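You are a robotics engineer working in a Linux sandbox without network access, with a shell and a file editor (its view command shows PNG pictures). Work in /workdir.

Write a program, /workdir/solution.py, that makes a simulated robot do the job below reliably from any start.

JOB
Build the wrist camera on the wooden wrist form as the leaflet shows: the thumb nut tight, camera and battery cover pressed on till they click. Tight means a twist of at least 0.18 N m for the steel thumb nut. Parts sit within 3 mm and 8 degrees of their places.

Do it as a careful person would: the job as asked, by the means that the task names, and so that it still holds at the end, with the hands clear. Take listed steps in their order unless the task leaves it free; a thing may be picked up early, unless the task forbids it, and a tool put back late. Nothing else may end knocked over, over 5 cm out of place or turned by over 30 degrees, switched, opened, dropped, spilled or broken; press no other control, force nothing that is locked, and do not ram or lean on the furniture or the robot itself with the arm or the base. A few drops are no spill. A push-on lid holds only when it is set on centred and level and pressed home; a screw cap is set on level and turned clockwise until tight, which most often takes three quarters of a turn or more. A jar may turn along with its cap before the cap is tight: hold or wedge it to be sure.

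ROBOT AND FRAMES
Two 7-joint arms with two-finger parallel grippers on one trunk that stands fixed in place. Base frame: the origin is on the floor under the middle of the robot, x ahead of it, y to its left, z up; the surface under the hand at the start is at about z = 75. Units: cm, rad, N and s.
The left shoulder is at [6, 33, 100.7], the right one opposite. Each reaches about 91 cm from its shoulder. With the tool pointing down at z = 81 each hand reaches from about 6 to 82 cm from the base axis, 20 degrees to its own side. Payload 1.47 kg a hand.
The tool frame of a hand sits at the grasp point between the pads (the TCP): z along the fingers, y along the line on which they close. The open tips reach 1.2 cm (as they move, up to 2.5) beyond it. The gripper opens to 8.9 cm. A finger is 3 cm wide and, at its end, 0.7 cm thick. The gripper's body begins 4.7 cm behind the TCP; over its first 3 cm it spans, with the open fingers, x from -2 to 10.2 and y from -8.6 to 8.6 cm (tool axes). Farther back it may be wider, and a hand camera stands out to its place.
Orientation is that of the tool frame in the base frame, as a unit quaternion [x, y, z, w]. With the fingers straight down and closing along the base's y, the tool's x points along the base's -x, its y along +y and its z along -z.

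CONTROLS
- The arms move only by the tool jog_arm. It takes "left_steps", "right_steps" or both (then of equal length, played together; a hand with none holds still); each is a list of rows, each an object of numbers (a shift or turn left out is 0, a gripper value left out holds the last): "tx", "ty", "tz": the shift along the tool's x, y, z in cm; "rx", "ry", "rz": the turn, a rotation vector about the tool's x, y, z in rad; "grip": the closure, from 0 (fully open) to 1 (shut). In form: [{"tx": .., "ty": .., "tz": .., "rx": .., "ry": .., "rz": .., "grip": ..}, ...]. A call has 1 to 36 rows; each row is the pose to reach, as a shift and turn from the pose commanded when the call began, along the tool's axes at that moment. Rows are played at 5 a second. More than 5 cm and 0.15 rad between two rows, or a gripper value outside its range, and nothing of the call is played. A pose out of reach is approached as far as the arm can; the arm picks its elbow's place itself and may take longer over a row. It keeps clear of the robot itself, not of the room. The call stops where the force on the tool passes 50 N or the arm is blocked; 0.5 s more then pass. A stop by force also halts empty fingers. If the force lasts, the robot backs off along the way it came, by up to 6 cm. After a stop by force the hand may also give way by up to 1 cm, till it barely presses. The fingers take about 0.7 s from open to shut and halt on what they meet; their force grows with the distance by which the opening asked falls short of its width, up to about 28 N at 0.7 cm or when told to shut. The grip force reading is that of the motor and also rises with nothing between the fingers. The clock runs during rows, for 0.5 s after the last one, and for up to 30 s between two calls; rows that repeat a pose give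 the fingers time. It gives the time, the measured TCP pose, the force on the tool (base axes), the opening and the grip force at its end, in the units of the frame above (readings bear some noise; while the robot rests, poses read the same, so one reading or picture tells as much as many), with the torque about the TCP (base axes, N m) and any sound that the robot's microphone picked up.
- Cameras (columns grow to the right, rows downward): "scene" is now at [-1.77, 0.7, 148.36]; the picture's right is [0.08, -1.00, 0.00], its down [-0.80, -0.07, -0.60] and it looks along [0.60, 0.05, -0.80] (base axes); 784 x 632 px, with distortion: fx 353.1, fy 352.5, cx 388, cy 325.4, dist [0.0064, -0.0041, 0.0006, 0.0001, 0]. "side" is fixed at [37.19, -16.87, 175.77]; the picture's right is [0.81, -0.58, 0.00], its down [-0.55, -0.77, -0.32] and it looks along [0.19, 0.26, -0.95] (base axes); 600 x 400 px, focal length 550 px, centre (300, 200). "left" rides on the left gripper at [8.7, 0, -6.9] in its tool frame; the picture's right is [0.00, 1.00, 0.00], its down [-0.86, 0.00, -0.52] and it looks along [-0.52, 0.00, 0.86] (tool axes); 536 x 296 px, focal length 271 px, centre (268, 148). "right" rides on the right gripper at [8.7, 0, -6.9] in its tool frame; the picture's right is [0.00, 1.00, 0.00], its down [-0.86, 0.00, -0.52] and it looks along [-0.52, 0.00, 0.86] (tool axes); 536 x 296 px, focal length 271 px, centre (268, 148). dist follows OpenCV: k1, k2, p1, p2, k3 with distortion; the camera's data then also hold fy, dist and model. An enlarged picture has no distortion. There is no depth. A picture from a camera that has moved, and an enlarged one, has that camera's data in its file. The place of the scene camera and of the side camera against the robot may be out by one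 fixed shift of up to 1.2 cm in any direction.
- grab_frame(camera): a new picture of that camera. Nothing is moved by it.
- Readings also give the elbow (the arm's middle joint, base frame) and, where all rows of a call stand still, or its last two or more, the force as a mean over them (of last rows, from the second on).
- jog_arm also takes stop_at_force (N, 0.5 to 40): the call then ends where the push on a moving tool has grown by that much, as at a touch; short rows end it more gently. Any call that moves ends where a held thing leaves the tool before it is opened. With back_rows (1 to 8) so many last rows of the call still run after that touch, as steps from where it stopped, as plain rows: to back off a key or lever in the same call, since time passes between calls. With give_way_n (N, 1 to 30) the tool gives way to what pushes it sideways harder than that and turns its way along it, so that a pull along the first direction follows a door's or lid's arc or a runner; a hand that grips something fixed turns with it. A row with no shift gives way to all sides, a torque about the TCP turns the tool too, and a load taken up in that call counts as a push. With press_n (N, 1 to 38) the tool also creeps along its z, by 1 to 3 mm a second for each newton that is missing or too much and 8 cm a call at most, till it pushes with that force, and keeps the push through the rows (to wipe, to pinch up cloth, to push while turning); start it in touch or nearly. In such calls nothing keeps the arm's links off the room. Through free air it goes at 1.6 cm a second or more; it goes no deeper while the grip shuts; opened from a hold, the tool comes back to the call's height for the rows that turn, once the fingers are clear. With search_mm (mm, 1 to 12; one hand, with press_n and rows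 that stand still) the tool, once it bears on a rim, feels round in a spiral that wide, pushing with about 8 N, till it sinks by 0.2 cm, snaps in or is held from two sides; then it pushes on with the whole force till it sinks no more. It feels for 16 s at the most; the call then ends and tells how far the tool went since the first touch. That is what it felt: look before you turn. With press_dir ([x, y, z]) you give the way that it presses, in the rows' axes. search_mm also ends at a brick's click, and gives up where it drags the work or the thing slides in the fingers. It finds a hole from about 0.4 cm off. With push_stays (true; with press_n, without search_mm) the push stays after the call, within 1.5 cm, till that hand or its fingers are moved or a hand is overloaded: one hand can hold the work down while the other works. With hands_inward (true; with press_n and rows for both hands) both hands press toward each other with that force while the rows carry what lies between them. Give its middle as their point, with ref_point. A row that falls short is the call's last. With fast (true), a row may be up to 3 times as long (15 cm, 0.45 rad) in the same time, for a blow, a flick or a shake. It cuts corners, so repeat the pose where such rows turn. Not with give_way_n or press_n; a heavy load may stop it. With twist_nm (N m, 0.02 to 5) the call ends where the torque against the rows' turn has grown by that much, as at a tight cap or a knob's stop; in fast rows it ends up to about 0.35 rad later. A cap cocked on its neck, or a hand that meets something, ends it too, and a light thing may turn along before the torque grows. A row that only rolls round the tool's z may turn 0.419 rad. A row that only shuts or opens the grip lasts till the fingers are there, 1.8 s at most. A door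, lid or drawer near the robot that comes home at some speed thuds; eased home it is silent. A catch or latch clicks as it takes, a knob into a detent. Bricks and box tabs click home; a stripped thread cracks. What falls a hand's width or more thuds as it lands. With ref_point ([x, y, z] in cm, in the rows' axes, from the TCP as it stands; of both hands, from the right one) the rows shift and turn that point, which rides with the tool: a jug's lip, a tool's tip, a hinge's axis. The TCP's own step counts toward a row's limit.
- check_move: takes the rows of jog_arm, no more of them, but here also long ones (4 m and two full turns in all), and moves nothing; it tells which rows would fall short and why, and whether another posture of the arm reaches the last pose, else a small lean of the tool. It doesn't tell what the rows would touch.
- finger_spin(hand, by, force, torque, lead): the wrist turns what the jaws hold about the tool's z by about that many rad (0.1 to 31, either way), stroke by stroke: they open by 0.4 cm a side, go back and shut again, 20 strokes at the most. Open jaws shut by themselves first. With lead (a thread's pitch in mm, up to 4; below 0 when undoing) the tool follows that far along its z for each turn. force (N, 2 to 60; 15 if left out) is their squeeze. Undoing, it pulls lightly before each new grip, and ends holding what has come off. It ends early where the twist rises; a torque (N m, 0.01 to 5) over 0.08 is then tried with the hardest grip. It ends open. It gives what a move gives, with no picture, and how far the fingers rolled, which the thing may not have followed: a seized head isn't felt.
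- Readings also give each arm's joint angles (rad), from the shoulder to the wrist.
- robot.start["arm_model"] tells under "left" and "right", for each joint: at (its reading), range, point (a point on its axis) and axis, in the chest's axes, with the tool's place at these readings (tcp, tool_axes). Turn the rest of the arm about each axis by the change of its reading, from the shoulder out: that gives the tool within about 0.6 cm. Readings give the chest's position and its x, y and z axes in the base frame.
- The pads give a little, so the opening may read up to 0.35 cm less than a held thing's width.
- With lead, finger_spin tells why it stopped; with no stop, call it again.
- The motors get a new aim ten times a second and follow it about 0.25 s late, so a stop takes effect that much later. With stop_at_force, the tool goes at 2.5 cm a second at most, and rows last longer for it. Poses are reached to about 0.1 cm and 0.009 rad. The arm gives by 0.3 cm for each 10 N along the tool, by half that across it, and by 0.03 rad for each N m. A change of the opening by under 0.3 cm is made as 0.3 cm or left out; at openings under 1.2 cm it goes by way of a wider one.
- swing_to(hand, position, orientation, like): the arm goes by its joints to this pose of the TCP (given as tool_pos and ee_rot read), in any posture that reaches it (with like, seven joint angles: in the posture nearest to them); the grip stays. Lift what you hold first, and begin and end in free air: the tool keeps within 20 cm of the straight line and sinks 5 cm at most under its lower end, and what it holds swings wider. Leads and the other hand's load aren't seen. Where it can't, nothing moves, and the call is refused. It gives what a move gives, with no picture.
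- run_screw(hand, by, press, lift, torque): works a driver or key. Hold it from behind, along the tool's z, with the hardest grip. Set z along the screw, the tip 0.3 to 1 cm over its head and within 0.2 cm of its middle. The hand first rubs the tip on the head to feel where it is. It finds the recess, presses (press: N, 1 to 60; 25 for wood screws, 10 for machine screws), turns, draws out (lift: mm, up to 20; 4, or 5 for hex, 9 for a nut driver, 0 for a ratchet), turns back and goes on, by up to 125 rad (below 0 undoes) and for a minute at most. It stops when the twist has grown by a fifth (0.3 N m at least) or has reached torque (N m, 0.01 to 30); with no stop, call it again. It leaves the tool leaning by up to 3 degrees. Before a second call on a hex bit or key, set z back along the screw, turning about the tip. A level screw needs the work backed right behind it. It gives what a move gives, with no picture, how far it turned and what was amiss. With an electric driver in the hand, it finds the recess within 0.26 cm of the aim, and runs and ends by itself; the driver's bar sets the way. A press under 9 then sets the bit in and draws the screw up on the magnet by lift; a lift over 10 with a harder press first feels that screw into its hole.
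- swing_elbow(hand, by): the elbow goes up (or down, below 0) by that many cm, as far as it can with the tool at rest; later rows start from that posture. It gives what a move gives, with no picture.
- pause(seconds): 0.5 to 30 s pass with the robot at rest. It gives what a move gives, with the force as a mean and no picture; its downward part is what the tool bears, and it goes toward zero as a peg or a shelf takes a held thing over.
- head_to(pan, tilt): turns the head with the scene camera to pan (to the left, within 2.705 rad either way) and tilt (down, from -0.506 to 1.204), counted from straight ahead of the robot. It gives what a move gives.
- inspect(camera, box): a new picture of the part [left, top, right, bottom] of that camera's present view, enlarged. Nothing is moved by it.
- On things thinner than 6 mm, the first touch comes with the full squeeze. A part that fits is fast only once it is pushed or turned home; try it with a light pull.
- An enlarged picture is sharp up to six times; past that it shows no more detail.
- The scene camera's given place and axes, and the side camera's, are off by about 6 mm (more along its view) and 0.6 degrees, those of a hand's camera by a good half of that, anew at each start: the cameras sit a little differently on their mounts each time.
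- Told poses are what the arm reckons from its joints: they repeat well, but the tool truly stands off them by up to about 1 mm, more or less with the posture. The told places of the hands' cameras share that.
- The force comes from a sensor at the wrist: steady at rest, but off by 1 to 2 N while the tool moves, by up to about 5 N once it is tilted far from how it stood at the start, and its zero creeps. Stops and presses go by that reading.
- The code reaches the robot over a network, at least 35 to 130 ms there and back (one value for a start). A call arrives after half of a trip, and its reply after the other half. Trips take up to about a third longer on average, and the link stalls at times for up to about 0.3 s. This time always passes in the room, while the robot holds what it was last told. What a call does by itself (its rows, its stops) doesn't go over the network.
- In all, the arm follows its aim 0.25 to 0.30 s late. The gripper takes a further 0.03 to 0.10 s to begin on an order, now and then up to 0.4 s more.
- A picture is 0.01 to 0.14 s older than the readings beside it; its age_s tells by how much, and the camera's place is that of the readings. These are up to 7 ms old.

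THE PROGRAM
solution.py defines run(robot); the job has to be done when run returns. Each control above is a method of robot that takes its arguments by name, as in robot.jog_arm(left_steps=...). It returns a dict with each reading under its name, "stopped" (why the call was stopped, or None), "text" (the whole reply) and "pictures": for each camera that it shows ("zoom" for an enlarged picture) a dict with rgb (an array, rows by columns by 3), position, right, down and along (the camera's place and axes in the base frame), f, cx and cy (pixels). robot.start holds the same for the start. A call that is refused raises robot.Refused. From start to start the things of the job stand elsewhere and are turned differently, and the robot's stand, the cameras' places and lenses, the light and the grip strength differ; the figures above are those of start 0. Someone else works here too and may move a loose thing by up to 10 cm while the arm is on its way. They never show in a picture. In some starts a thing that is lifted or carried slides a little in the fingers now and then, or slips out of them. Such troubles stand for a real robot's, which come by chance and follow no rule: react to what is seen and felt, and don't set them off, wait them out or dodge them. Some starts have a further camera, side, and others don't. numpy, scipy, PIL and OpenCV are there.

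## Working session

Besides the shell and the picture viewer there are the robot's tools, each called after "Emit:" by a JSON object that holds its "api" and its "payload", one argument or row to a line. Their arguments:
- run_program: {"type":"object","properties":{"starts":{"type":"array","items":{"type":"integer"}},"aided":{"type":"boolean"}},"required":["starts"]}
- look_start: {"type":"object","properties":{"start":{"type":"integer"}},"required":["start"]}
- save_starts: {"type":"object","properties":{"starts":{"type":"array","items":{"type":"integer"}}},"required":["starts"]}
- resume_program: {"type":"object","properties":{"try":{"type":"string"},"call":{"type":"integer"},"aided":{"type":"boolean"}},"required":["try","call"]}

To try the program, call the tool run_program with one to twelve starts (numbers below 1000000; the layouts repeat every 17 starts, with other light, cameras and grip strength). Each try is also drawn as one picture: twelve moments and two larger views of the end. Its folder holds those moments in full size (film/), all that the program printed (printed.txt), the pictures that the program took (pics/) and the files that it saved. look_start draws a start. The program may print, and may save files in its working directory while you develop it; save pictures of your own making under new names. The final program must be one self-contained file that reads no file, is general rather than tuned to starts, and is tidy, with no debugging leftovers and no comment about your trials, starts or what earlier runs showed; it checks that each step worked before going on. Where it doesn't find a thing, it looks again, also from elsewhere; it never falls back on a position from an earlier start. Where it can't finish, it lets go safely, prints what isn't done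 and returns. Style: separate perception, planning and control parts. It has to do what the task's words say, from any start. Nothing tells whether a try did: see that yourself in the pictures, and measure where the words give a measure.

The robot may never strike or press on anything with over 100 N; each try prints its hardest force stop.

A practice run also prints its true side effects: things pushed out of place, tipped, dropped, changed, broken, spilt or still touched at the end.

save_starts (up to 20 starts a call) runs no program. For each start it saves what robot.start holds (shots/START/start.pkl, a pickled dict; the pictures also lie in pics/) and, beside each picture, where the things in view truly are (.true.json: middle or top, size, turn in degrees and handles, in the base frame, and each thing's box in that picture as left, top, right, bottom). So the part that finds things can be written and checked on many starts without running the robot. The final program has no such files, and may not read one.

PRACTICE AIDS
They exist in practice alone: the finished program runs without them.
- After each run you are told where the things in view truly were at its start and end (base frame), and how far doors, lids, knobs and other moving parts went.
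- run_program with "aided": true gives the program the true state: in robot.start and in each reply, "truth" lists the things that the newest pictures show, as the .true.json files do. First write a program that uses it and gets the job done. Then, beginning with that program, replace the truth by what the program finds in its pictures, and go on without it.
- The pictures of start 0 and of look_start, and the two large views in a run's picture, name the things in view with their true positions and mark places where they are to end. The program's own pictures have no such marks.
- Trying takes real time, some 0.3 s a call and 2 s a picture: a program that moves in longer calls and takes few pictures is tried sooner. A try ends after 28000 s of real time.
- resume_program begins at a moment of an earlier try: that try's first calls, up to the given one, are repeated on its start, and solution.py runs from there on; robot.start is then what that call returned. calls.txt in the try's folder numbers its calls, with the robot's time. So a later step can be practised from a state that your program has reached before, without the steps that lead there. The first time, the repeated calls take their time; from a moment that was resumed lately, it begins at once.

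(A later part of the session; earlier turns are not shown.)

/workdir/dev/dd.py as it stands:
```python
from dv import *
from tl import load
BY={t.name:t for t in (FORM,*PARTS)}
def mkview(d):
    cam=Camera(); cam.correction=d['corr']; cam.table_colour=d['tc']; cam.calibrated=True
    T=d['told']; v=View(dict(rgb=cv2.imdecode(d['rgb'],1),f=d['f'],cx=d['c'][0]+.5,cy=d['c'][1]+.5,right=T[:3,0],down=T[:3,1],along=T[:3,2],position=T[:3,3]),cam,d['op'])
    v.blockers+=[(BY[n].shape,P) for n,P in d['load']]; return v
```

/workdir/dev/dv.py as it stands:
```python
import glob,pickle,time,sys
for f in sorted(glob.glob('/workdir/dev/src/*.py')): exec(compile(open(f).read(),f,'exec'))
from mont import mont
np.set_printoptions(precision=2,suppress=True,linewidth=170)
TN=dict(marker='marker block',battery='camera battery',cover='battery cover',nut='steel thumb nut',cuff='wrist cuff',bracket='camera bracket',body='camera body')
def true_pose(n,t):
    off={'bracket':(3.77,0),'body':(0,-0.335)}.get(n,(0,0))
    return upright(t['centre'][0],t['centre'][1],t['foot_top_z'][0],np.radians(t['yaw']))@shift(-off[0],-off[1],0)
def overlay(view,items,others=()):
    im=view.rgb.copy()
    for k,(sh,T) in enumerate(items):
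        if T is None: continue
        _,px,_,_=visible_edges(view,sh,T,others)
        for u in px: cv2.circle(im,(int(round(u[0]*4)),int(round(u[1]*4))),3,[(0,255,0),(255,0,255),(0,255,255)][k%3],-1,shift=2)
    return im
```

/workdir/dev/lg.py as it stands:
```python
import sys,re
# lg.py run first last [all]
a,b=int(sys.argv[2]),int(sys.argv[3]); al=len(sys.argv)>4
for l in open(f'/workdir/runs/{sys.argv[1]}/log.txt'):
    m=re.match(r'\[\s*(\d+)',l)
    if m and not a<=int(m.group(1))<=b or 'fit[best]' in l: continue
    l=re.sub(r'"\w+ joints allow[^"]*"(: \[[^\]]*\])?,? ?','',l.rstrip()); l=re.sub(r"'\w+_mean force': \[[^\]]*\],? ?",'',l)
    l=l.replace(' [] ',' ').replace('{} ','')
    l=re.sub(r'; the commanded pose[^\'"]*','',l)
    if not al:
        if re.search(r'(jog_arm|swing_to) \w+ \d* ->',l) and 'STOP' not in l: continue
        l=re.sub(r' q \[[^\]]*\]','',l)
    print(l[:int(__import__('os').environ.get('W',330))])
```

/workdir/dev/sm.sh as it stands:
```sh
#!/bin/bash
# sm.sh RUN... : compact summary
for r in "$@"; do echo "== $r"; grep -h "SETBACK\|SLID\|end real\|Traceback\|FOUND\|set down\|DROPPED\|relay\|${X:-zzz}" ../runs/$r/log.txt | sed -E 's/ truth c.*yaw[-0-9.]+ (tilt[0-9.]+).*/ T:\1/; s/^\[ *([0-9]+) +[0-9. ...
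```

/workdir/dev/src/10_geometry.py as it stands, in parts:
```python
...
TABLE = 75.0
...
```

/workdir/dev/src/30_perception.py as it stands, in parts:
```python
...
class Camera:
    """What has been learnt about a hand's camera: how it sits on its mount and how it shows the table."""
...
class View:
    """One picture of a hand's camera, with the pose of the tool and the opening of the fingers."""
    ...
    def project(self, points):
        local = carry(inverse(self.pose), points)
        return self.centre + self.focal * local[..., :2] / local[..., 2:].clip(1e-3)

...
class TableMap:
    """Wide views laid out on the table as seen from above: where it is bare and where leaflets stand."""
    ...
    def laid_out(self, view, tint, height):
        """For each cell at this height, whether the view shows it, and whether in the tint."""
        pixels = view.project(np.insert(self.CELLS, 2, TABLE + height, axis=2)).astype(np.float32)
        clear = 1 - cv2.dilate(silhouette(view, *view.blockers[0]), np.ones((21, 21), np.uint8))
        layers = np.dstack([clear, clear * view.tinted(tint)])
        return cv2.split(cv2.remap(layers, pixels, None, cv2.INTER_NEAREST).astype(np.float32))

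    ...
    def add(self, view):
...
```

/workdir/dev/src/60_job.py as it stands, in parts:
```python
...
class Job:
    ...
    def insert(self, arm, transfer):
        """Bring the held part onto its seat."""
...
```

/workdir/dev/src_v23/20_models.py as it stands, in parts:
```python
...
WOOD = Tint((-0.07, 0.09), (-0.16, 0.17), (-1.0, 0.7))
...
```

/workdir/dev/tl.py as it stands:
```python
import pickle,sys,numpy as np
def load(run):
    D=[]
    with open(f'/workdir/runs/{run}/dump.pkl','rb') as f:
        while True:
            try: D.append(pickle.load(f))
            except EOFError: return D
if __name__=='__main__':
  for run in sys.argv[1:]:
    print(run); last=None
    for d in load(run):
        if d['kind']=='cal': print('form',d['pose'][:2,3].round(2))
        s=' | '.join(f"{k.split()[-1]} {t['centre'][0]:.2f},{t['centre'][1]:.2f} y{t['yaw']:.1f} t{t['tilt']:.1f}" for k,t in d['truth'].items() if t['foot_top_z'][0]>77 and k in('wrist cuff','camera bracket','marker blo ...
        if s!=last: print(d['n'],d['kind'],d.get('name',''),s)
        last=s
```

Emit:
{"api": "run_program", "payload": {
  "starts": [0,1,2,4],
  "aided": true
}}

```text
start 0: the program ran to its end; ended at 1025 s after 667 calls; force stops 0; side effects: wc cover is still touched; picture: runs/024_start0/film.png
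truly, at the start (base frame, cm): wrist cuff middle [48.8, 1.7, 79.4], turned -91.0 degrees; camera bracket middle [43.7, 13.6, 75.8], turned 172.0 degrees; marker block middle [53.5, 31.6, 76.6], turned 98.0 degrees; camera battery middle [48.0, -6.7, 76.3], turned -105.0 degrees; steel thumb nut middle [69.3, -9.6, 75.7], turned -105.0 degrees; camera body middle [65.1, 14.2, 76.7], turned 159.0 degrees; battery cover middle [65.5, -28.0, 75.8], turned 135.0 degrees; charging box lid middle [62.5, -39.5, 76.7], turned 0.0 degrees
truly, at the end (base frame, cm): wrist cuff middle [58.5, 2.0, 81.6], turned -89.0 degrees; camera bracket middle [58.5, -1.7, 82.0], turned -91.0 degrees; marker block middle [58.6, 2.0, 83.3], turned 89.0 degrees; camera battery middle [58.5, -5.1, 84.6], turned 90.0 degrees; steel thumb nut middle [58.5, 2.0, 85.6], turned -152.0 degrees; camera body middle [58.2, -5.2, 83.4], turned -91.0 degrees; battery cover middle [47.2, -22.1, 85.9], turned -77.0 degrees; charging box lid middle [62.5, -39.5, 76.7], turned 0.0 degrees; drive card middle [40.0, 57.3, 77.1], turned 0.0 degrees; cooler fan middle [28.5, 60.0, 75.6], turned -100.0 degrees; memory stick middle [40.0, 60.9, 77.4], turned -90.0 degrees; card holder middle [40.0, 63.5, 76.0], turned -90.0 degrees; black thumb nut middle [50.0, 58.5, 75.7], turned 90.0 degrees; charging box middle [57.0, -62.0, 79.1], turned -90.0 degrees; heat sink middle [28.5, 70.0, 76.0], turned -84.0 degrees; black thumb nut middle [55.5, 58.5, 75.7], turned 90.0 degrees
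Setback: the marker block slipped out of the fingers.
Setback: dropped on purpose.
Setback: dropped on purpose.
Setback: the battery cover slipped out of the fingers.
Setback: the place chosen for the battery cover is not free.
Setback: the robot refused a move (row 1 steps farther than a row can; nothing moved).
Setback: the right arm was not able to follow.
Setback: the right arm was not able to follow.
Setback: the right arm was not able to follow.
Setback: the right arm was not able to follow.
Setback: the right arm was not able to follow.
Setback: the right arm was not able to follow.
Setback: the right arm was not able to follow.
Setback: the right arm was not able to follow.
Setback: the right arm was not able to follow.
Setback: the right arm was not able to follow.
Setback: the right arm was not able to follow.
Setback: the right arm was not able to follow.
Setback: the right arm was not able to follow.
Setback: the right arm was not able to follow.
Setback: the right arm was not able to follow.
Setback: the right arm was not able to follow.
Setback: the right arm was not able to follow.
Not fitted: battery cover.

start 1: the program ran to its end; ended at 1172 s after 742 calls; force stops 0; side effects: none; picture: runs/024_start1/film.png
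truly, at the start (base frame, cm): wrist cuff middle [40.0, 14.6, 79.4], turned -58.0 degrees; camera bracket middle [67.2, 31.0, 75.8], turned -96.0 degrees; marker block middle [50.3, 29.0, 76.6], turned -104.0 degrees; camera battery middle [65.0, 9.5, 76.3], turned 51.0 degrees; steel thumb nut middle [61.4, -15.4, 75.7], turned 74.0 degrees; camera body middle [39.9, -18.2, 76.7], turned -122.0 degrees; battery cover middle [50.8, -11.9, 75.8], turned -140.0 degrees; charging box lid middle [62.5, -39.5, 76.7], turned 0.0 degrees
truly, at the end (base frame, cm): wrist cuff middle [58.5, 2.0, 81.6], turned -89.0 degrees; camera bracket middle [58.7, -1.8, 82.0], turned -88.0 degrees; marker block middle [58.6, 2.0, 83.3], turned -88.0 degrees; camera battery middle [58.9, -5.1, 84.6], turned 92.0 degrees; steel thumb nut middle [58.5, 2.0, 85.6], turned 26.0 degrees; camera body middle [58.5, -5.2, 83.4], turned -88.0 degrees; battery cover middle [58.9, -5.2, 85.7], turned 92.0 degrees; drive card middle [40.0, 57.3, 77.1], turned 0.0 degrees; cooler fan middle [28.5, 60.0, 75.6], turned -100.0 degrees; memory stick middle [40.0, 60.9, 77.4], turned -90.0 degrees; card holder middle [40.0, 63.5, 76.0], turned -90.0 degrees; black thumb nut middle [50.0, 58.5, 75.7], turned 90.0 degrees; heat sink middle [28.5, 70.0, 76.0], turned -84.0 degrees; charging box lid middle [62.5, -39.5, 76.7], turned 0.0 degrees
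Setback: dropped on purpose.
Setback: the thumb nut slipped out of the fingers.
Setback: the thumb nut slipped out of the fingers.
Setback: dropped on purpose.
Setback: the camera body slipped out of the fingers.
Setback: the battery slipped out of the fingers.
The wrist camera is built.

start 2: the program ran to its end; ended at 986 s after 640 calls; force stops 0; side effects: none; picture: runs/024_start2/film.png
truly, at the start (base frame, cm): wrist cuff middle [69.2, 22.0, 79.4], turned -29.0 degrees; camera bracket middle [74.5, 7.0, 75.8], turned -81.0 degrees; marker block middle [70.2, 37.5, 76.6], turned -148.0 degrees; camera battery middle [48.3, 19.7, 76.3], turned -65.0 degrees; steel thumb nut middle [51.3, -11.0, 75.7], turned -169.0 degrees; camera body middle [61.4, -8.4, 76.7], turned -118.0 degrees; battery cover middle [63.9, -23.9, 75.8], turned -44.0 degrees
truly, at the end (base frame, cm): wrist cuff middle [63.5, 7.0, 81.6], turned -89.0 degrees; camera bracket middle [63.6, 3.3, 82.0], turned -90.0 degrees; marker block middle [63.6, 7.0, 83.3], turned -90.0 degrees; camera battery middle [63.7, -0.2, 84.6], turned 90.0 degrees; steel thumb nut middle [63.5, 7.0, 85.6], turned -132.0 degrees; camera body middle [63.3, -0.2, 83.4], turned -90.0 degrees; battery cover middle [63.6, -0.2, 85.7], turned 90.0 degrees; drive card middle [45.0, 62.3, 77.1], turned 0.0 degrees; cooler fan middle [33.5, 65.0, 75.6], turned -100.0 degrees; memory stick middle [45.0, 65.9, 77.4], turned -90.0 degrees; card holder middle [45.0, 68.5, 76.0], turned -90.0 degrees
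Setback: dropped on purpose.
Setback: dropped on purpose.
Setback: dropped on purpose.
The wrist camera is built.

start 4: the program ran to its end; ended at 1001 s after 699 calls; force stops 0; side effects: none; picture: runs/024_start4/film.png
truly, at the start (base frame, cm): wrist cuff middle [51.1, -0.5, 79.4], turned -153.0 degrees; camera bracket middle [68.8, 13.7, 75.8], turned -91.0 degrees; marker block middle [59.1, 11.7, 76.6], turned -50.0 degrees; camera battery middle [44.1, -28.7, 76.3], turned -122.0 degrees; steel thumb nut middle [66.0, -32.1, 75.7], turned -49.0 degrees; camera body middle [63.0, 1.2, 76.7], turned 138.0 degrees; battery cover middle [43.9, -15.4, 75.8], turned -81.0 degrees
truly, at the end (base frame, cm): wrist cuff middle [63.5, -8.0, 81.6], turned -89.0 degrees; camera bracket middle [63.4, -11.8, 82.0], turned -91.0 degrees; marker block middle [63.5, -8.0, 83.3], turned -90.0 degrees; camera battery middle [63.3, -15.2, 84.6], turned -91.0 degrees; steel thumb nut middle [63.5, -8.0, 85.6], turned 159.0 degrees; camera body middle [63.0, -15.2, 83.4], turned -91.0 degrees; battery cover middle [63.3, -15.2, 85.7], turned 89.0 degrees; cooler fan middle [33.5, 50.0, 75.6], turned -100.0 degrees; drive card middle [45.0, 47.3, 77.1], turned 0.0 degrees; memory stick middle [45.0, 50.9, 77.4], turned -90.0 degrees; card holder middle [45.0, 53.5, 76.0], turned -90.0 degrees; heat sink middle [33.5, 60.0, 76.0], turned -84.0 degrees; black thumb nut middle [55.0, 48.5, 75.7], turned 90.0 degrees; black thumb nut middle [60.5, 48.5, 75.7], turned 90.0 degrees
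Setback: dropped on purpose.
Setback: dropped on purpose.
Setback: dropped on purpose.
The wrist camera is built.
```

```bash
cd /workdir/dev; ./sm.sh 024_start0 024_start1 024_start2 024_start4 | sed -E 's/(;[0-9]+ !! the right arm was not able to follow){3,}/ ...NAF/'
```

```text
== 024_start0
177 !! the marker block slipped out of the fingers;202 FOUND marker block (49.91,22.22,75.00 yaw97.5 tilt0.0)  [49.908 22.222 76.6  ]  T:tilt0;260 DROPPED B nut  T:tilt0;260 !! dropped on purpose;287 FOUND nut (69.36,2.63,75.00 yaw-103.9 tilt0.0)  [69.356  2.633 75.75 ]  T:tilt0;451 DROPPED A body  T:tilt90;453 !! dropped on purpose;476 FOUND body (46.82,0.66,79.16 yaw54.8 tilt90.0)  [48.247 -0.351 78.825]  T:tilt90;476 PICK body right 0 relay (44.83,3.29,75.00 yaw30.0 tilt0.0) lean -19 > 71 uv [-0.   0.6];494 set down body (44.81,3.33,75.00 yaw30.1 tilt0.0)  T:tilt0;588 !! the cover slipped out of the fingers;613 FOUND cover (46.64,-23.36,76.56 yaw-74.8 tilt180.0)  [ 46.639 -23.364  75.78 ]  T:tilt180;613 PICK cover right 0 relay (48.00,-24.78,77.86 yaw-0.0 tilt92.9) lean -10 > 77 uv [-0.    0.15];629 !! the place chosen for the cover is not free;632 !! the robot refused a move (row 1 steps farther than a row can; nothing moved) ...NAF;666 end real 540 cuff T:tilt86
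== 024_start1
147 DROPPED A bracket  T:tilt0;149 !! dropped on purpose;208 FOUND bracket (49.74,-4.28,75.00 yaw112.8 tilt0.0)  [48.282 -0.8   75.85 ]  T:tilt0;231 bracket sup 0.69 slid [-0.004  0.008  0.674 -0.004 -0.004  0.004] SLID  T:tilt2;301 !! the nut slipped out of the fingers;327 FOUND nut (52.93,-16.93,76.38 yaw-83.8 tilt90.0)  [ 52.847 -16.184  76.38 ]  T:tilt90;327 PICK nut right 0 relay (54.42,-21.00,75.55 yaw0.0 tilt34.4) lean 29 > -27 uv [-0.9  0. ];339 !! the nut slipped out of the fingers;365 FOUND nut (52.77,-18.72,75.00 yaw85.9 tilt0.0)  [ 52.77 -18.72  75.75]  T:tilt0;388 nut sup 0.76 slid [-0.002 -0.001  0.402  0.     0.    -0.   ] SLID  T:tilt0;517 DROPPED A body  T:tilt0;519 !! dropped on purpose;541 FOUND body (36.06,-21.09,75.00 yaw148.5 tilt0.0)  [ 36.232 -20.808  76.75 ]  T:tilt0;560 !! the body slipped out of the fingers;585 FOUND body (36.31,-21.09,75.00 yaw-136.9 tilt0.0)  [ 36.079 -20.847  76.75 ]  T:tilt0;642 !! the battery slipped out of the fingers;667 FOUND battery (42.46,3.22,75.00 yaw-32.4 tilt0.0)  [42.461  3.218 76.35 ]  T:tilt0;739 end real 636 cuff T:tilt0
== 024_start2
128 DROPPED A cuff  T:tilt90;130 !! dropped on purpose;154 FOUND cuff (27.95,1.84,77.19 yaw129.6 tilt90.0)  [31.301  4.618 77.19 ]  T:tilt90;154 PICK cuff left 0 relay (36.00,3.00,75.00 yaw-0.0 tilt0.0) lean -19 > 71 uv [-0.    1.15];173 set down cuff (36.08,2.97,75.00 yaw0.2 tilt0.0)  T:tilt0;207 PICK bracket left 0 relay (59.23,24.00,75.00 yaw0.0 tilt0.0) lean -10 > -10 uv [0.  0.2];225 set down bracket (59.32,23.95,75.00 yaw0.2 tilt0.0)  T:tilt0;452 DROPPED A body  T:tilt0;454 !! dropped on purpose;477 FOUND body (37.40,-6.77,75.00 yaw-148.8 tilt0.0)  [37.231 -6.487 76.75 ]  T:tilt0;542 DROPPED A battery  T:tilt0;544 !! dropped on purpose;566 FOUND battery (55.63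,17.21,75.00 yaw-74.2 tilt0.0)  [55.629 17.21  76.35 ]  T:tilt0;640 end real 517 cuff T:tilt0
== 024_start4
120 PICK bracket left 0 relay (44.23,18.00,75.00 yaw0.0 tilt0.0) lean -0 > 0 uv [0.   0.55];140 set down bracket (44.25,17.99,75.00 yaw0.2 tilt0.0)  T:tilt0;198 DROPPED B marker block  T:tilt0;198 !! dropped on purpose;224 FOUND marker block (78.73,-7.93,75.00 yaw-58.4 tilt0.0)  [78.733 -7.929 76.6  ]  T:tilt0;224 PICK marker block right 0 relay (57.00,6.00,75.00 yaw-0.0 tilt0.0) lean 19 > 19 uv [0.  0.4];243 set down marker block (57.08,6.05,75.00 yaw0.1 tilt0.0)  T:tilt0;303 DROPPED A nut  T:tilt180;305 !! dropped on purpose;327 FOUND nut (35.37,-13.14,76.50 yaw-124.9 tilt180.0)  [ 35.375 -13.138  75.75 ]  T:tilt180;327 PICK nut right 0 relay (36.00,-11.28,76.69 yaw25.6 tilt106.0) lean 0 > 74 uv [-0.9   0.35];347 set down nut None  T:tilt90;370 FOUND nut (36.27,-10.81,76.38 yaw93.7 tilt90.0)  [ 36.29  -11.564  76.38 ]  T:tilt90;370 PICK nut right 0 relay (36.00,-12.00,75.00 yaw90.0 tilt0.0) lean -19 > 71 uv [-0.9   0.35];388 set down nut (36.01,-12.06,75.00 yaw90.2 tilt0.0)  T:tilt0;583 DROPPED A battery  T:tilt90;585 !! dropped on purpose;607 FOUND battery (41.28,-9.75,76.30 yaw51.7 tilt90.0)  [42.609 -9.515 76.3  ]  T:tilt90;607 PICK battery right 1 relay (42.00,-6.00,75.00 yaw90.0 tilt0.0) lean -19 > 71 uv [0.  0.3];626 set down battery (41.99,-6.03,75.00 yaw89.9 tilt0.0)  T:tilt0;699 end real 507 cuff T:tilt0
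```

```bash
cd /workdir/dev; W=260 python3 lg.py 024_start0 570 590 all | cut -c1-230;  W=300 python3 lg.py 024_start0 613 637 all
```

```text
[ 571  882.7]    jog_arm right 2 -> [58.63, -5.09, 90.94] w 8.88 F [-0.3, 0.4, 0.8] M [-0.05, -0.06, -0.01] q [ 0.46  0.48  0.04  1.57 -0.02  1.11 -1.06] []
[ 573  883.9]    jog_arm right 2 -> [63.56, -5.18, 91.09] w 8.88 F [-0.3, 0.2, 0.4] M [-0.03, -0.05, -0.01] q [ 0.43  0.64  0.03  1.31 -0.02  1.19 -1.09] []
[ 574  883.9] assembly ov[117, 118, 119] (58.62,2.14,74.94 yaw-0.3 tilt0.0) 0.89 cuff [-0.002  0.029] 91.1 s0.00/0.0 | bracket [0.058 0.025] -90.5 s0.89/0.6 | block [0.079 0.03 ] 89.6 s0.00/0.0 | nut [ 0.006 -0.006] 89.9 s0.00/0.0
[ 574  883.9] PICK battery cover right 1 seat (58.60,-5.05,84.80 yaw88.9 tilt0.0) lean 0 > 0 uv [-0.   0.5] real 463
[ 575  886.3]    jog_arm right 4 -> [56.45, -8.63, 102.12] w 8.88 F [-0.1, 0.7, 0.9] M [-0.11, -0.04, -0.02] q [ 0.42  0.29  0.04  1.52 -0.01  1.33 -1.09] []
[ 576  888.5]    swing_to right  -> [61.82, -28.31, 101.93] w 8.88 F [-0.1, 0.4, 0.9] M [-0.06, -0.03, -0.02] q [ 0.07  0.29  0.02  1.52  0.    1.33 -2.27] []
[ 577  890.2]    jog_arm right 5 -> [65.39, -28.05, 83.44] w 6.79 F [-0.1, 0.5, 1.4] M [-0.07, -0.05, -0.01] q [ 0.06  0.56  0.03  1.66 -0.03  0.92 -2.26] []
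[ 578  890.2] fit[locate] ov120 battery cover (65.56,-27.90,75.00 yaw135.4 tilt0.0) sup 0.95 seen 0.60 moved [-0.146 -0.273 -0.001  0.    -0.     0.004]  truth c[65.5, -28.0, 75.8] yaw135.0 tilt0 z[75.0, 76.6]
[ 578  890.2] locate battery cover (65.57,-27.90,75.00 yaw135.4 tilt0.0)  truth c[65.5, -28.0, 75.8] yaw135.0 tilt0 z[75.0, 76.6]
[ 579  892.2]    jog_arm right 3 -> [65.55, -28.02, 79.25] w 6.79 F [-0.2, 0.4, 0.5] M [-0.07, -0.05, -0.01] q [ 0.08  0.63  0.    1.68  0.    0.83 -2.28] []
[ 580  892.2] fit[locate] ov121 battery cover (65.54,-27.88,75.00 yaw135.3 tilt0.0) sup 0.94 seen 0.58 moved [ 0.029  0.002 -0.003 -0.    -0.    -0.001]  truth c[65.5, -28.0, 75.8] yaw135.0 tilt0 z[75.0, 76.6]
[ 580  892.2] locate battery cover (65.54,-27.88,75.00 yaw135.3 tilt0.0)  truth c[65.5, -28.0, 75.8] yaw135.0 tilt0 z[75.0, 76.6]
[ 581  894.6]    jog_arm right 7 {'stop_at_force': 6} -> [65.57, -27.94, 77.57] w 6.79 F [-0.2, 0.5, 0.8] M [-0.07, -0.03, -0.01] q [ 0.09  0.66  0.    1.68 -0.01  0.8  -2.27] []
[ 582  896.2]    jog_arm right 1 -> [65.56, -27.94, 77.58] w 5.59 F [0.0, 0.6, 1.0] M [-0.09, 0.0, -0.01] q [ 0.09  0.66  0.    1.68 -0.01  0.8  -2.27] []
[ 583  896.2] fit[grasp] ov122 battery cover (65.56,-27.89,75.00 yaw134.9 tilt0.0) sup 0.95 seen 0.51 moved [-0.018 -0.012 -0.002 -0.    -0.    -0.006]  truth c[65.5, -28.0, 75.8] yaw135.0 tilt0 z[75.0, 76.6]
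[ 585  898.3]    jog_arm right 4 -> [65.54, -27.96, 79.62] w 5.59 F [-0.1, 0.5, 0.3] M [-0.07, -0.04, -0.01] q [ 0.08  0.63  0.    1.68 -0.01  0.84 -2.27] []
[ 585  898.3] low way 14 rows 8.0 of 23.9
[ 586  901.8]    jog_arm right 14 -> [63.21, -20.28, 79.63] w 5.59 F [-0.6, 0.5, 0.2] M [-0.08, -0.1, -0.02] q [ 0.38  0.6  -0.18  1.72  0.13  0.83 -1.15] []
[ 587  901.8] held ov123 battery cover (63.28,-20.23,77.01 yaw73.3 tilt0.1) sup 0.92 slid [-0.    -0.     0.007 -0.     0.001  0.   ]   truth c[63.1, -20.4, 77.8] yaw74.0 tilt0 z[77.0, 78.7]
[ 588  905.0]    jog_arm right 15 -> [48.8, -10.33, 89.96] w 0.0 F [-0.1, 0.4, 0.4] M [-0.05, -0.03, -0.01] q [ 0.55  0.13 -0.06  2.08  0.    0.94 -1.08] ['stopped in row 12 (right hand): the held thing left the tool'] STOP
[ 588  905.0] SETBACK in insert the battery cover slipped out of the fingers
[ 589  906.5]    jog_arm right 1 -> [48.82, -10.32, 89.98] w 6.79 F [-0.1, -0.2, 0.5] M [0.02, -0.03, -0.01] q [ 0.55  0.13 -0.06  2.08  0.01  0.94 -1.08] []
[ 590  907.8]    jog_arm right 3 -> [48.8, -10.35, 91.96] w 6.79 F [-0.3, 0.6, 0.3] M [-0.09, -0.05, -0.02] q [ 0.55  0.1  -0.06  2.06  0.    0.99 -1.08] []
[ 590  907.8] find battery cover [ 48.877 -10.292  89.968] real 472
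[ 613  942.8] pin ov[124, 125, 126, 127, 128] battery cover at [ 46. -23.  77.] (46.64,-23.36,76.56 yaw-74.8 tilt180.0) sup 0.88 seen 1.78  truth c[46.5, -23.5, 75.8] yaw-75.0 tilt180 z[75.0, 76.6]
[ 613  942.8] misfit cover [23.972  3.142]
[ 613  942.8] FOUND battery cover (46.64,-23.36,76.56 yaw-74.8 tilt180.0)  [ 46.639 -23.364  75.78 ]  truth c[46.5, -23.5, 75.8] yaw-75.0 tilt180 z[75.0, 76.6]
[ 613  942.8] PICK battery cover right 0 relay (48.00,-24.78,77.86 yaw-0.0 tilt92.9) lean -10 > 77 uv [-0.    0.15] real 509
[ 614  968.7]    swing_to right  -> [47.69, -23.05, 101.96] w 8.88 F [-0.6, 0.6, 0.6] M [-0.09, -0.1, -0.01] q [ 0.18 -0.16  0.04  2.07  0.01  1.24 -0.04] []
[ 615  970.4]    jog_arm right 5 -> [47.67, -23.11, 83.72] w 5.21 F [-0.2, 0.8, 0.9] M [-0.11, -0.05, 0.0] q [ 0.18  0.18  0.05  2.2  -0.02  0.94 -0.02] []
[ 616  970.4] fit[locate] ov129 battery cover (46.70,-23.39,76.56 yaw-74.8 tilt180.0) sup 0.85 seen 0.31 moved [ 0.041 -0.049  0.001  0.     0.     0.001]  truth c[46.5, -23.5, 75.8] yaw-75.0 tilt180 z[75.0, 76.6]
[ 616  970.4] locate battery cover (46.70,-23.39,76.56 yaw-74.8 tilt180.0)  truth c[46.5, -23.5, 75.8] yaw-75.0 tilt180 z[75.0, 76.6]
[ 617  971.6]    jog_arm right 2 -> [46.96, -23.41, 79.88] w 5.21 F [-0.3, 0.7, 0.9] M [-0.09, -0.07, 0.01] q [ 0.18  0.23  0.05  2.26 -0.03  0.83 -0.01] []
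[ 618  971.6] fit[locate] ov130 battery cover (46.66,-23.41,76.56 yaw-74.9 tilt180.0) sup 0.84 seen 0.30 moved [0.007 0.038 0.001 0.    0.    0.   ]  truth c[46.5, -23.5, 75.8] yaw-75.0 tilt180 z[75.0, 76.6]
[ 618  971.6] locate battery cover (46.66,-23.41,76.56 yaw-74.9 tilt180.0)  truth c[46.5, -23.5, 75.8] yaw-75.0 tilt180 z[75.0, 76.6]
[ 619  974.3]    jog_arm right 9 {'stop_at_force': 6} -> [46.99, -23.35, 77.9] w 5.21 F [-0.3, 0.6, 1.0] M [-0.1, -0.09, 0.0] q [ 0.18  0.28  0.05  2.26 -0.03  0.77 -0.  ] []
[ 620  975.9]    jog_arm right 1 -> [46.99, -23.36, 77.9] w 4.01 F [-0.4, 0.7, 1.0] M [-0.11, -0.1, 0.0] q [ 0.18  0.28  0.05  2.26 -0.03  0.77 -0.  ] []
[ 621  975.9] fit[grasp] ov131 battery cover (46.64,-23.43,76.56 yaw-75.3 tilt180.0) sup 0.76 seen 0.25 moved [ 0.014  0.029  0.002  0.    -0.     0.008]  truth c[46.5, -23.5, 75.8] yaw-75.0 tilt180 z[75.0, 76.6]
[ 623  977.8]    jog_arm right 4 -> [46.92, -23.37, 79.91] w 4.01 F [-0.4, 1.0, 0.7] M [-0.15, -0.1, 0.02] q [ 0.18  0.23  0.05  2.26 -0.02  0.83 -0.01] []
[ 623  977.8] low way 13 rows 2.9 of 2.9
[ 624  981.1]    jog_arm right 13 -> [47.99, -26.08, 79.91] w 4.01 F [-0.2, 0.9, 0.7] M [-0.11, -0.04, -0.02] q [ 0.09  0.17  0.13  2.37 -0.32  0.66 -1.09] []
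[ 625  981.1] held ov132 battery cover (48.02,-26.45,78.56 yaw-0.2 tilt179.6) sup 0.79 slid [ 0.003 -0.     0.018  0.     0.     0.002]   truth c[47.9, -26.6, 77.8] yaw0.0 tilt180 z[77.0, 78.6]
[ 626  985.0]    jog_arm right 15 -> [48.02, -26.2, 80.37] w 4.01 F [-1.3, 0.2, 2.1] M [-0.34, -0.05, -0.19] q [-0.42  0.64  0.04  2.1   1.12  1.5  -2.76] []
[ 627  985.0] held ov133 battery cover (47.99,-24.84,79.82 yaw0.1 tilt92.7) sup 0.83 slid [-0.017  0.002  0.004  0.001 -0.    -0.   ]   truth c[47.9, -24.2, 79.7] yaw0.0 tilt92 z[76.9, 82.6]
[ 628  987.5]    jog_arm right 19 {'stop_at_force': 4} -> [47.96, -26.13, 79.61] w 4.01 F [-1.6, 0.1, 1.6] M [-0.27, -0.06, -0.24] q [-0.41  0.65  0.04  2.1   1.13  1.48 -2.77] ["stopped in row 8 (right hand): the force on the tool changed by as much as was asked's line, as far along as the tool got
[ 629  987.5] held ov134 battery cover (48.01,-24.81,79.08 yaw0.1 tilt93.1) sup 0.83 slid [-0.001  0.001  0.     0.001 -0.    -0.   ]   truth c[47.9, -24.1, 79.0] yaw0.0 tilt93 z[76.2, 81.8]
[ 629  987.5] SETBACK in set_down the place chosen for the battery cover is not free
[ 630  989.2]    jog_arm right 4 -> [47.99, -26.15, 81.62] w 4.01 F [-1.4, 0.5, 1.3] M [-0.24, -0.06, -0.21] q [-0.42  0.6   0.04  2.12  1.12  1.5  -2.74] []
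[ 630  989.2] low way 0 rows 0 of 9.8
[ 631  989.2] held ov135 battery cover (48.04,-24.81,81.10 yaw0.2 tilt93.0) sup 0.83 slid [ 0.007  0.    -0.002  0.     0.    -0.   ]   truth c[47.9, -24.2, 81.0] yaw0.0 tilt93 z[78.1, 83.8]
[ 632  994.1]    jog_arm right 20 -> [45.31, -22.69, 85.88] w 4.01 F [-0.3, 0.5, 1.5] M [-0.06, 0.2, -0.08] q [-0.46  0.13  0.64  3.02  3.06  1.48 -2.55] ['right hand out of reach, approached as far as the arm can: row 19 (row 19: joint 5 at its end (1 is at the shoulder); short by 0.3 cm and 0.087 
[ 632  994.1] SETBACK in set_down the robot refused a move (row 1 steps farther than a row can; nothing moved)
[ 633  995.5]    jog_arm right 4 -> [45.31, -22.75, 86.21] w 4.01 F [0.0, 0.4, 1.5] M [-0.07, 0.22, -0.06] q [-0.54  0.11  0.72  3.02  3.06  1.46 -2.55] ["right hand out of reach, approached as far as the arm can: row 2 (row 2: the arm would meet the robot's body; short by 0.7 cm and 0.0 rad)"]
[ 634  996.4]    jog_arm right 2 -> [45.31, -22.75, 86.2] w 4.01 F [0.0, 0.4, 1.4] M [-0.06, 0.21, -0.06] q [-0.54  0.11  0.72  3.02  3.06  1.46 -2.55] ["right hand out of reach, approached as far as the arm can: row 1 (row 1: the arm would meet the robot's body; short by 0.8 cm and 0.0 rad)"]
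[ 634  996.4] SETBACK in let_go the right arm was not able to follow
[ 635  997.3]    jog_arm right 4 -> [45.31, -22.75, 86.2] w 4.01 F [-0.2, 0.5, 1.5] M [-0.06, 0.22, -0.08] q [-0.54  0.11  0.72  3.02  3.06  1.46 -2.55] ["right hand out of reach, approached as far as the arm can: row 1 (row 1: the arm would meet the robot's body; short by 0.5 cm and 0.0 rad)"]
[ 636  998.2]    jog_arm right 2 -> [45.31, -22.75, 86.2] w 4.01 F [-0.3, 0.5, 1.5] M [-0.07, 0.21, -0.08] q [-0.54  0.11  0.72  3.02  3.06  1.46 -2.55] ['right hand out of reach, approached as far as the arm can: row 1 (row 1: joint 5 at its end (1 is at the shoulder); short by 1.0 cm and 0.0 rad)'
[ 636  998.2] SETBACK in let_go the right arm was not able to follow
[ 637  999.0]    jog_arm right 4 -> [45.31, -22.75, 86.2] w 4.01 F [-0.1, 0.5, 1.4] M [-0.06, 0.21, -0.09] q [-0.54  0.11  0.72  3.02  3.06  1.46 -2.55] ["right hand out of reach, approached as far as the arm can: row 1 (row 1: the arm would meet the robot's body; short by 0.5 cm and 0.0 rad)"]
```

```bash
cd /workdir/dev; ls ../runs/024_start0/film | head -30; grep -n "^\[ 628" ../runs/024_start0/log.txt | cut -c200-900; grep -h "stop_at_force': 4" ../runs/024_start[0124]/log.txt | cut -c1-200
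```

```text
00_0s.png
01_35s.png
02_76s.png
03_112s.png
04_165s.png
05_230s.png
06_350s.png
07_484s.png
08_661s.png
09_783s.png
10_916s.png
11_1025s.png
 (right hand): the force on the tool changed by as much as was asked; the commanded pose now lies on the row's line, as far along as the tool got"] STOP
[ 491  763.5]    jog_arm right 19 {'stop_at_force': 4} -> [43.87, 4.81, 77.85] w 4.01 F [1.0, 1.1, 3.2] M [0.3, 0.22, -0.24] q [ 1.33  1.11 -0.26  1.25 -0.69  1.66  2.41] ["stopped in row 16 (right ha
[ 628  987.5]    jog_arm right 19 {'stop_at_force': 4} -> [47.96, -26.13, 79.61] w 4.01 F [-1.6, 0.1, 1.6] M [-0.27, -0.06, -0.24] q [-0.41  0.65  0.04  2.1   1.13  1.48 -2.77] ["stopped in row 8 (rig
[ 170  229.4]    jog_arm left 19 {'stop_at_force': 4} -> [36.14, 4.16, 82.05] w 0.55 F [-0.5, -0.2, 0.6] M [0.0, 0.08, 0.09] q [ 0.62  0.26 -0.34  2.62  1.77  1.25 -2.84] ["stopped in row 16 (left han
[ 222  307.8]    jog_arm left 19 {'stop_at_force': 4} -> [66.62, 23.65, 78.34] w 4.67 F [0.4, -0.2, 0.1] M [0.02, -0.02, 0.02] q [ 0.47  0.76 -0.34  1.54  0.08  0.91 -1.4 ] ["stopped in row 17 (left h
[ 137  162.6]    jog_arm left 19 {'stop_at_force': 4} -> [51.4, 18.04, 78.04] w 4.66 F [-0.1, 0.1, 1.0] M [-0.02, 0.01, -0.02] q [ 0.62  0.35 -0.3   2.2   0.18  0.62  1.76] ["stopped in row 17 (left h
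[ 240  329.8]    jog_arm right 19 {'stop_at_force': 4} -> [57.05, 5.36, 78.47] w 4.4 F [-0.4, -0.2, 1.0] M [0.01, -0.03, 0.01] q [ 0.21  0.73  0.43  1.7   0.02  0.59 -1.07] ["stopped in row 18 (right 
[ 344  493.8]    jog_arm right 19 {'stop_at_force': 4} -> [35.91, -10.43, 78.0] w 2.77 F [1.4, 0.2, 0.3] M [0.12, 0.08, -0.21] q [ 0.94  0.88  0.09  1.64 -0.59  1.84  2.85] ["stopped in row 14 (right 
[ 385  561.3]    jog_arm right 20 {'stop_at_force': 4} -> [35.93, -10.41, 77.59] w 2.81 F [1.2, 0.1, 1.0] M [0.06, 0.09, -0.18] q [ 0.99  0.85  0.02  1.68 -0.56  1.76  2.84] ["stopped in row 17 (right
[ 623  897.1]    jog_arm right 19 {'stop_at_force': 4} -> [41.92, -4.16, 78.02] w 4.22 F [1.3, 0.0, 0.8] M [0.01, 0.11, -0.18] q [ 1.21  1.13 -0.36  1.21 -0.35  1.86  2.53] ["stopped in row 16 (right 
```

View /workdir/runs/024_start0/film.png

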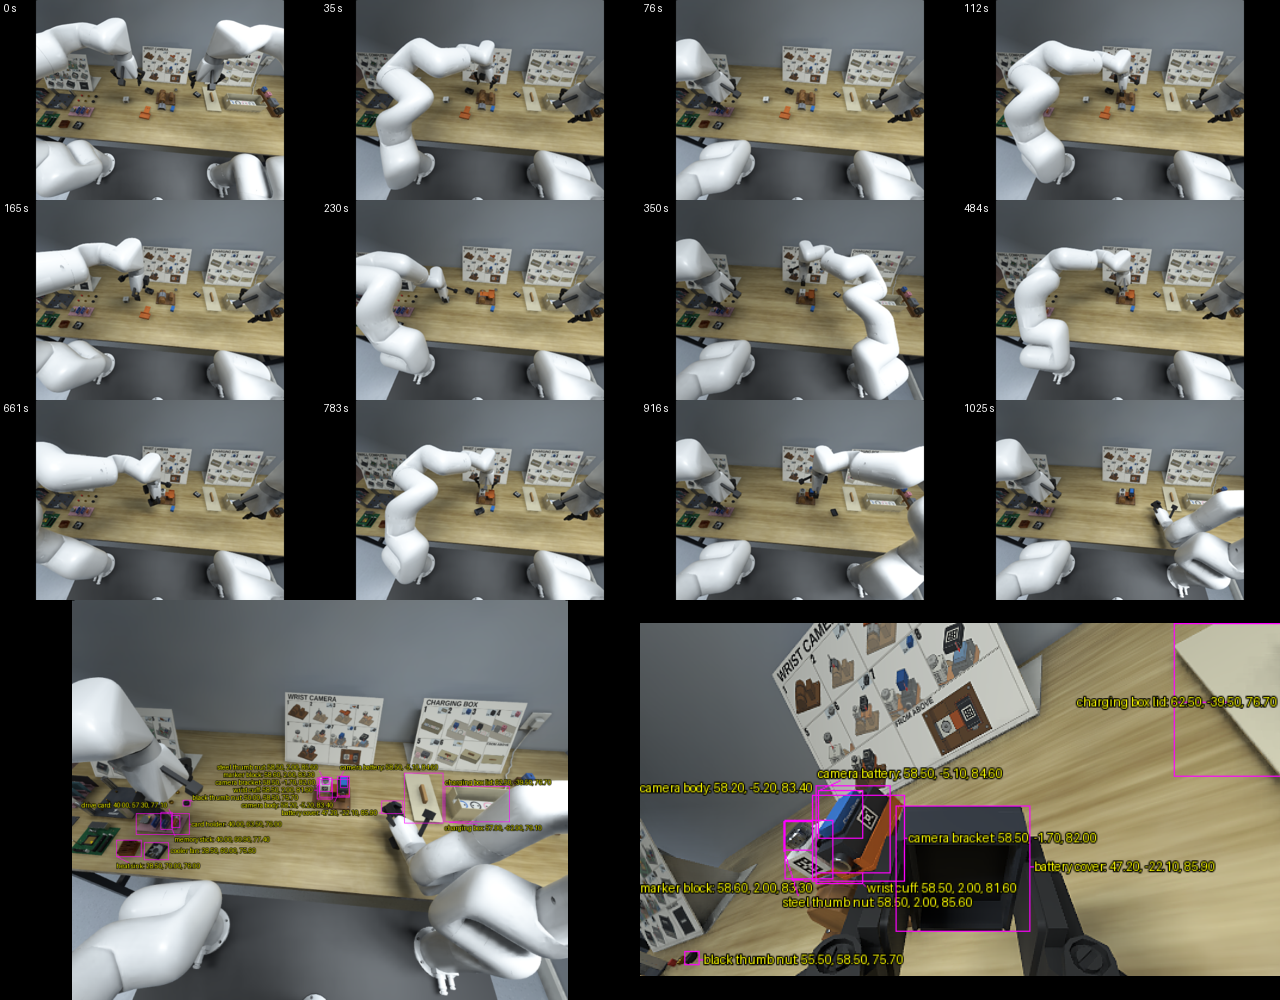

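```bash
cd /workdir/dev; cat > tm.py <<'E'
# tm.py RUN... : table map from the wide pictures of a run
from dd import *
import json
ims=[]
for run in sys.argv[1:]:
    D=load(run); cal=[d['views'][0] for d in D if d['kind']=='cal']; T=TableMap(); col=np.zeros((*T.bare.shape,3),np.uint8)
    for f in sorted(glob.glob(f'/workdir/runs/{run}/pics/*_[lr]*t.json')):
        d=json.load(open(f)); c=cal[0] if 'left' in f else cal[-1]
        if '000_' in f or d['position'][2]<100 or int(f.split('/')[-1][:3])>130: continue
        cam=Camera(); cam.correction=c['corr']; cam.table_colour=c['tc']
        d['rgb']=cv2.imread(f[:-5]+'.png')[...,::-1].copy(); v=View(d,cam,8.88); T.add(v)
        px=v.project(np.insert(T.CELLS,2,TABLE,axis=2)).astype(np.float32); m=T.laid_out(v,WOOD,0)[0]>0
        col[m]=cv2.remap(d['rgb'],px,None,1)[m]
    a=col[...,::-1].copy(); b=a.copy(); b[T.clutter]=b[T.clutter]//2+np.array([0,0,120],np.uint8)
    for j,x in enumerate(T.leaflet_feet):
        if x<100: b[int((x-20)/.4),j]=(255,0,0)
    ims.append(np.vstack([a[::-1,::-1],b[::-1,::-1]]))
cv2.imwrite('/workdir/pics/m1.png',cv2.resize(np.hstack(ims),None,fx=1.4,fy=1.4))
E
python3 tm.py 024_start0 024_start1 024_start4 023_start3
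```

```text
(no output)
```

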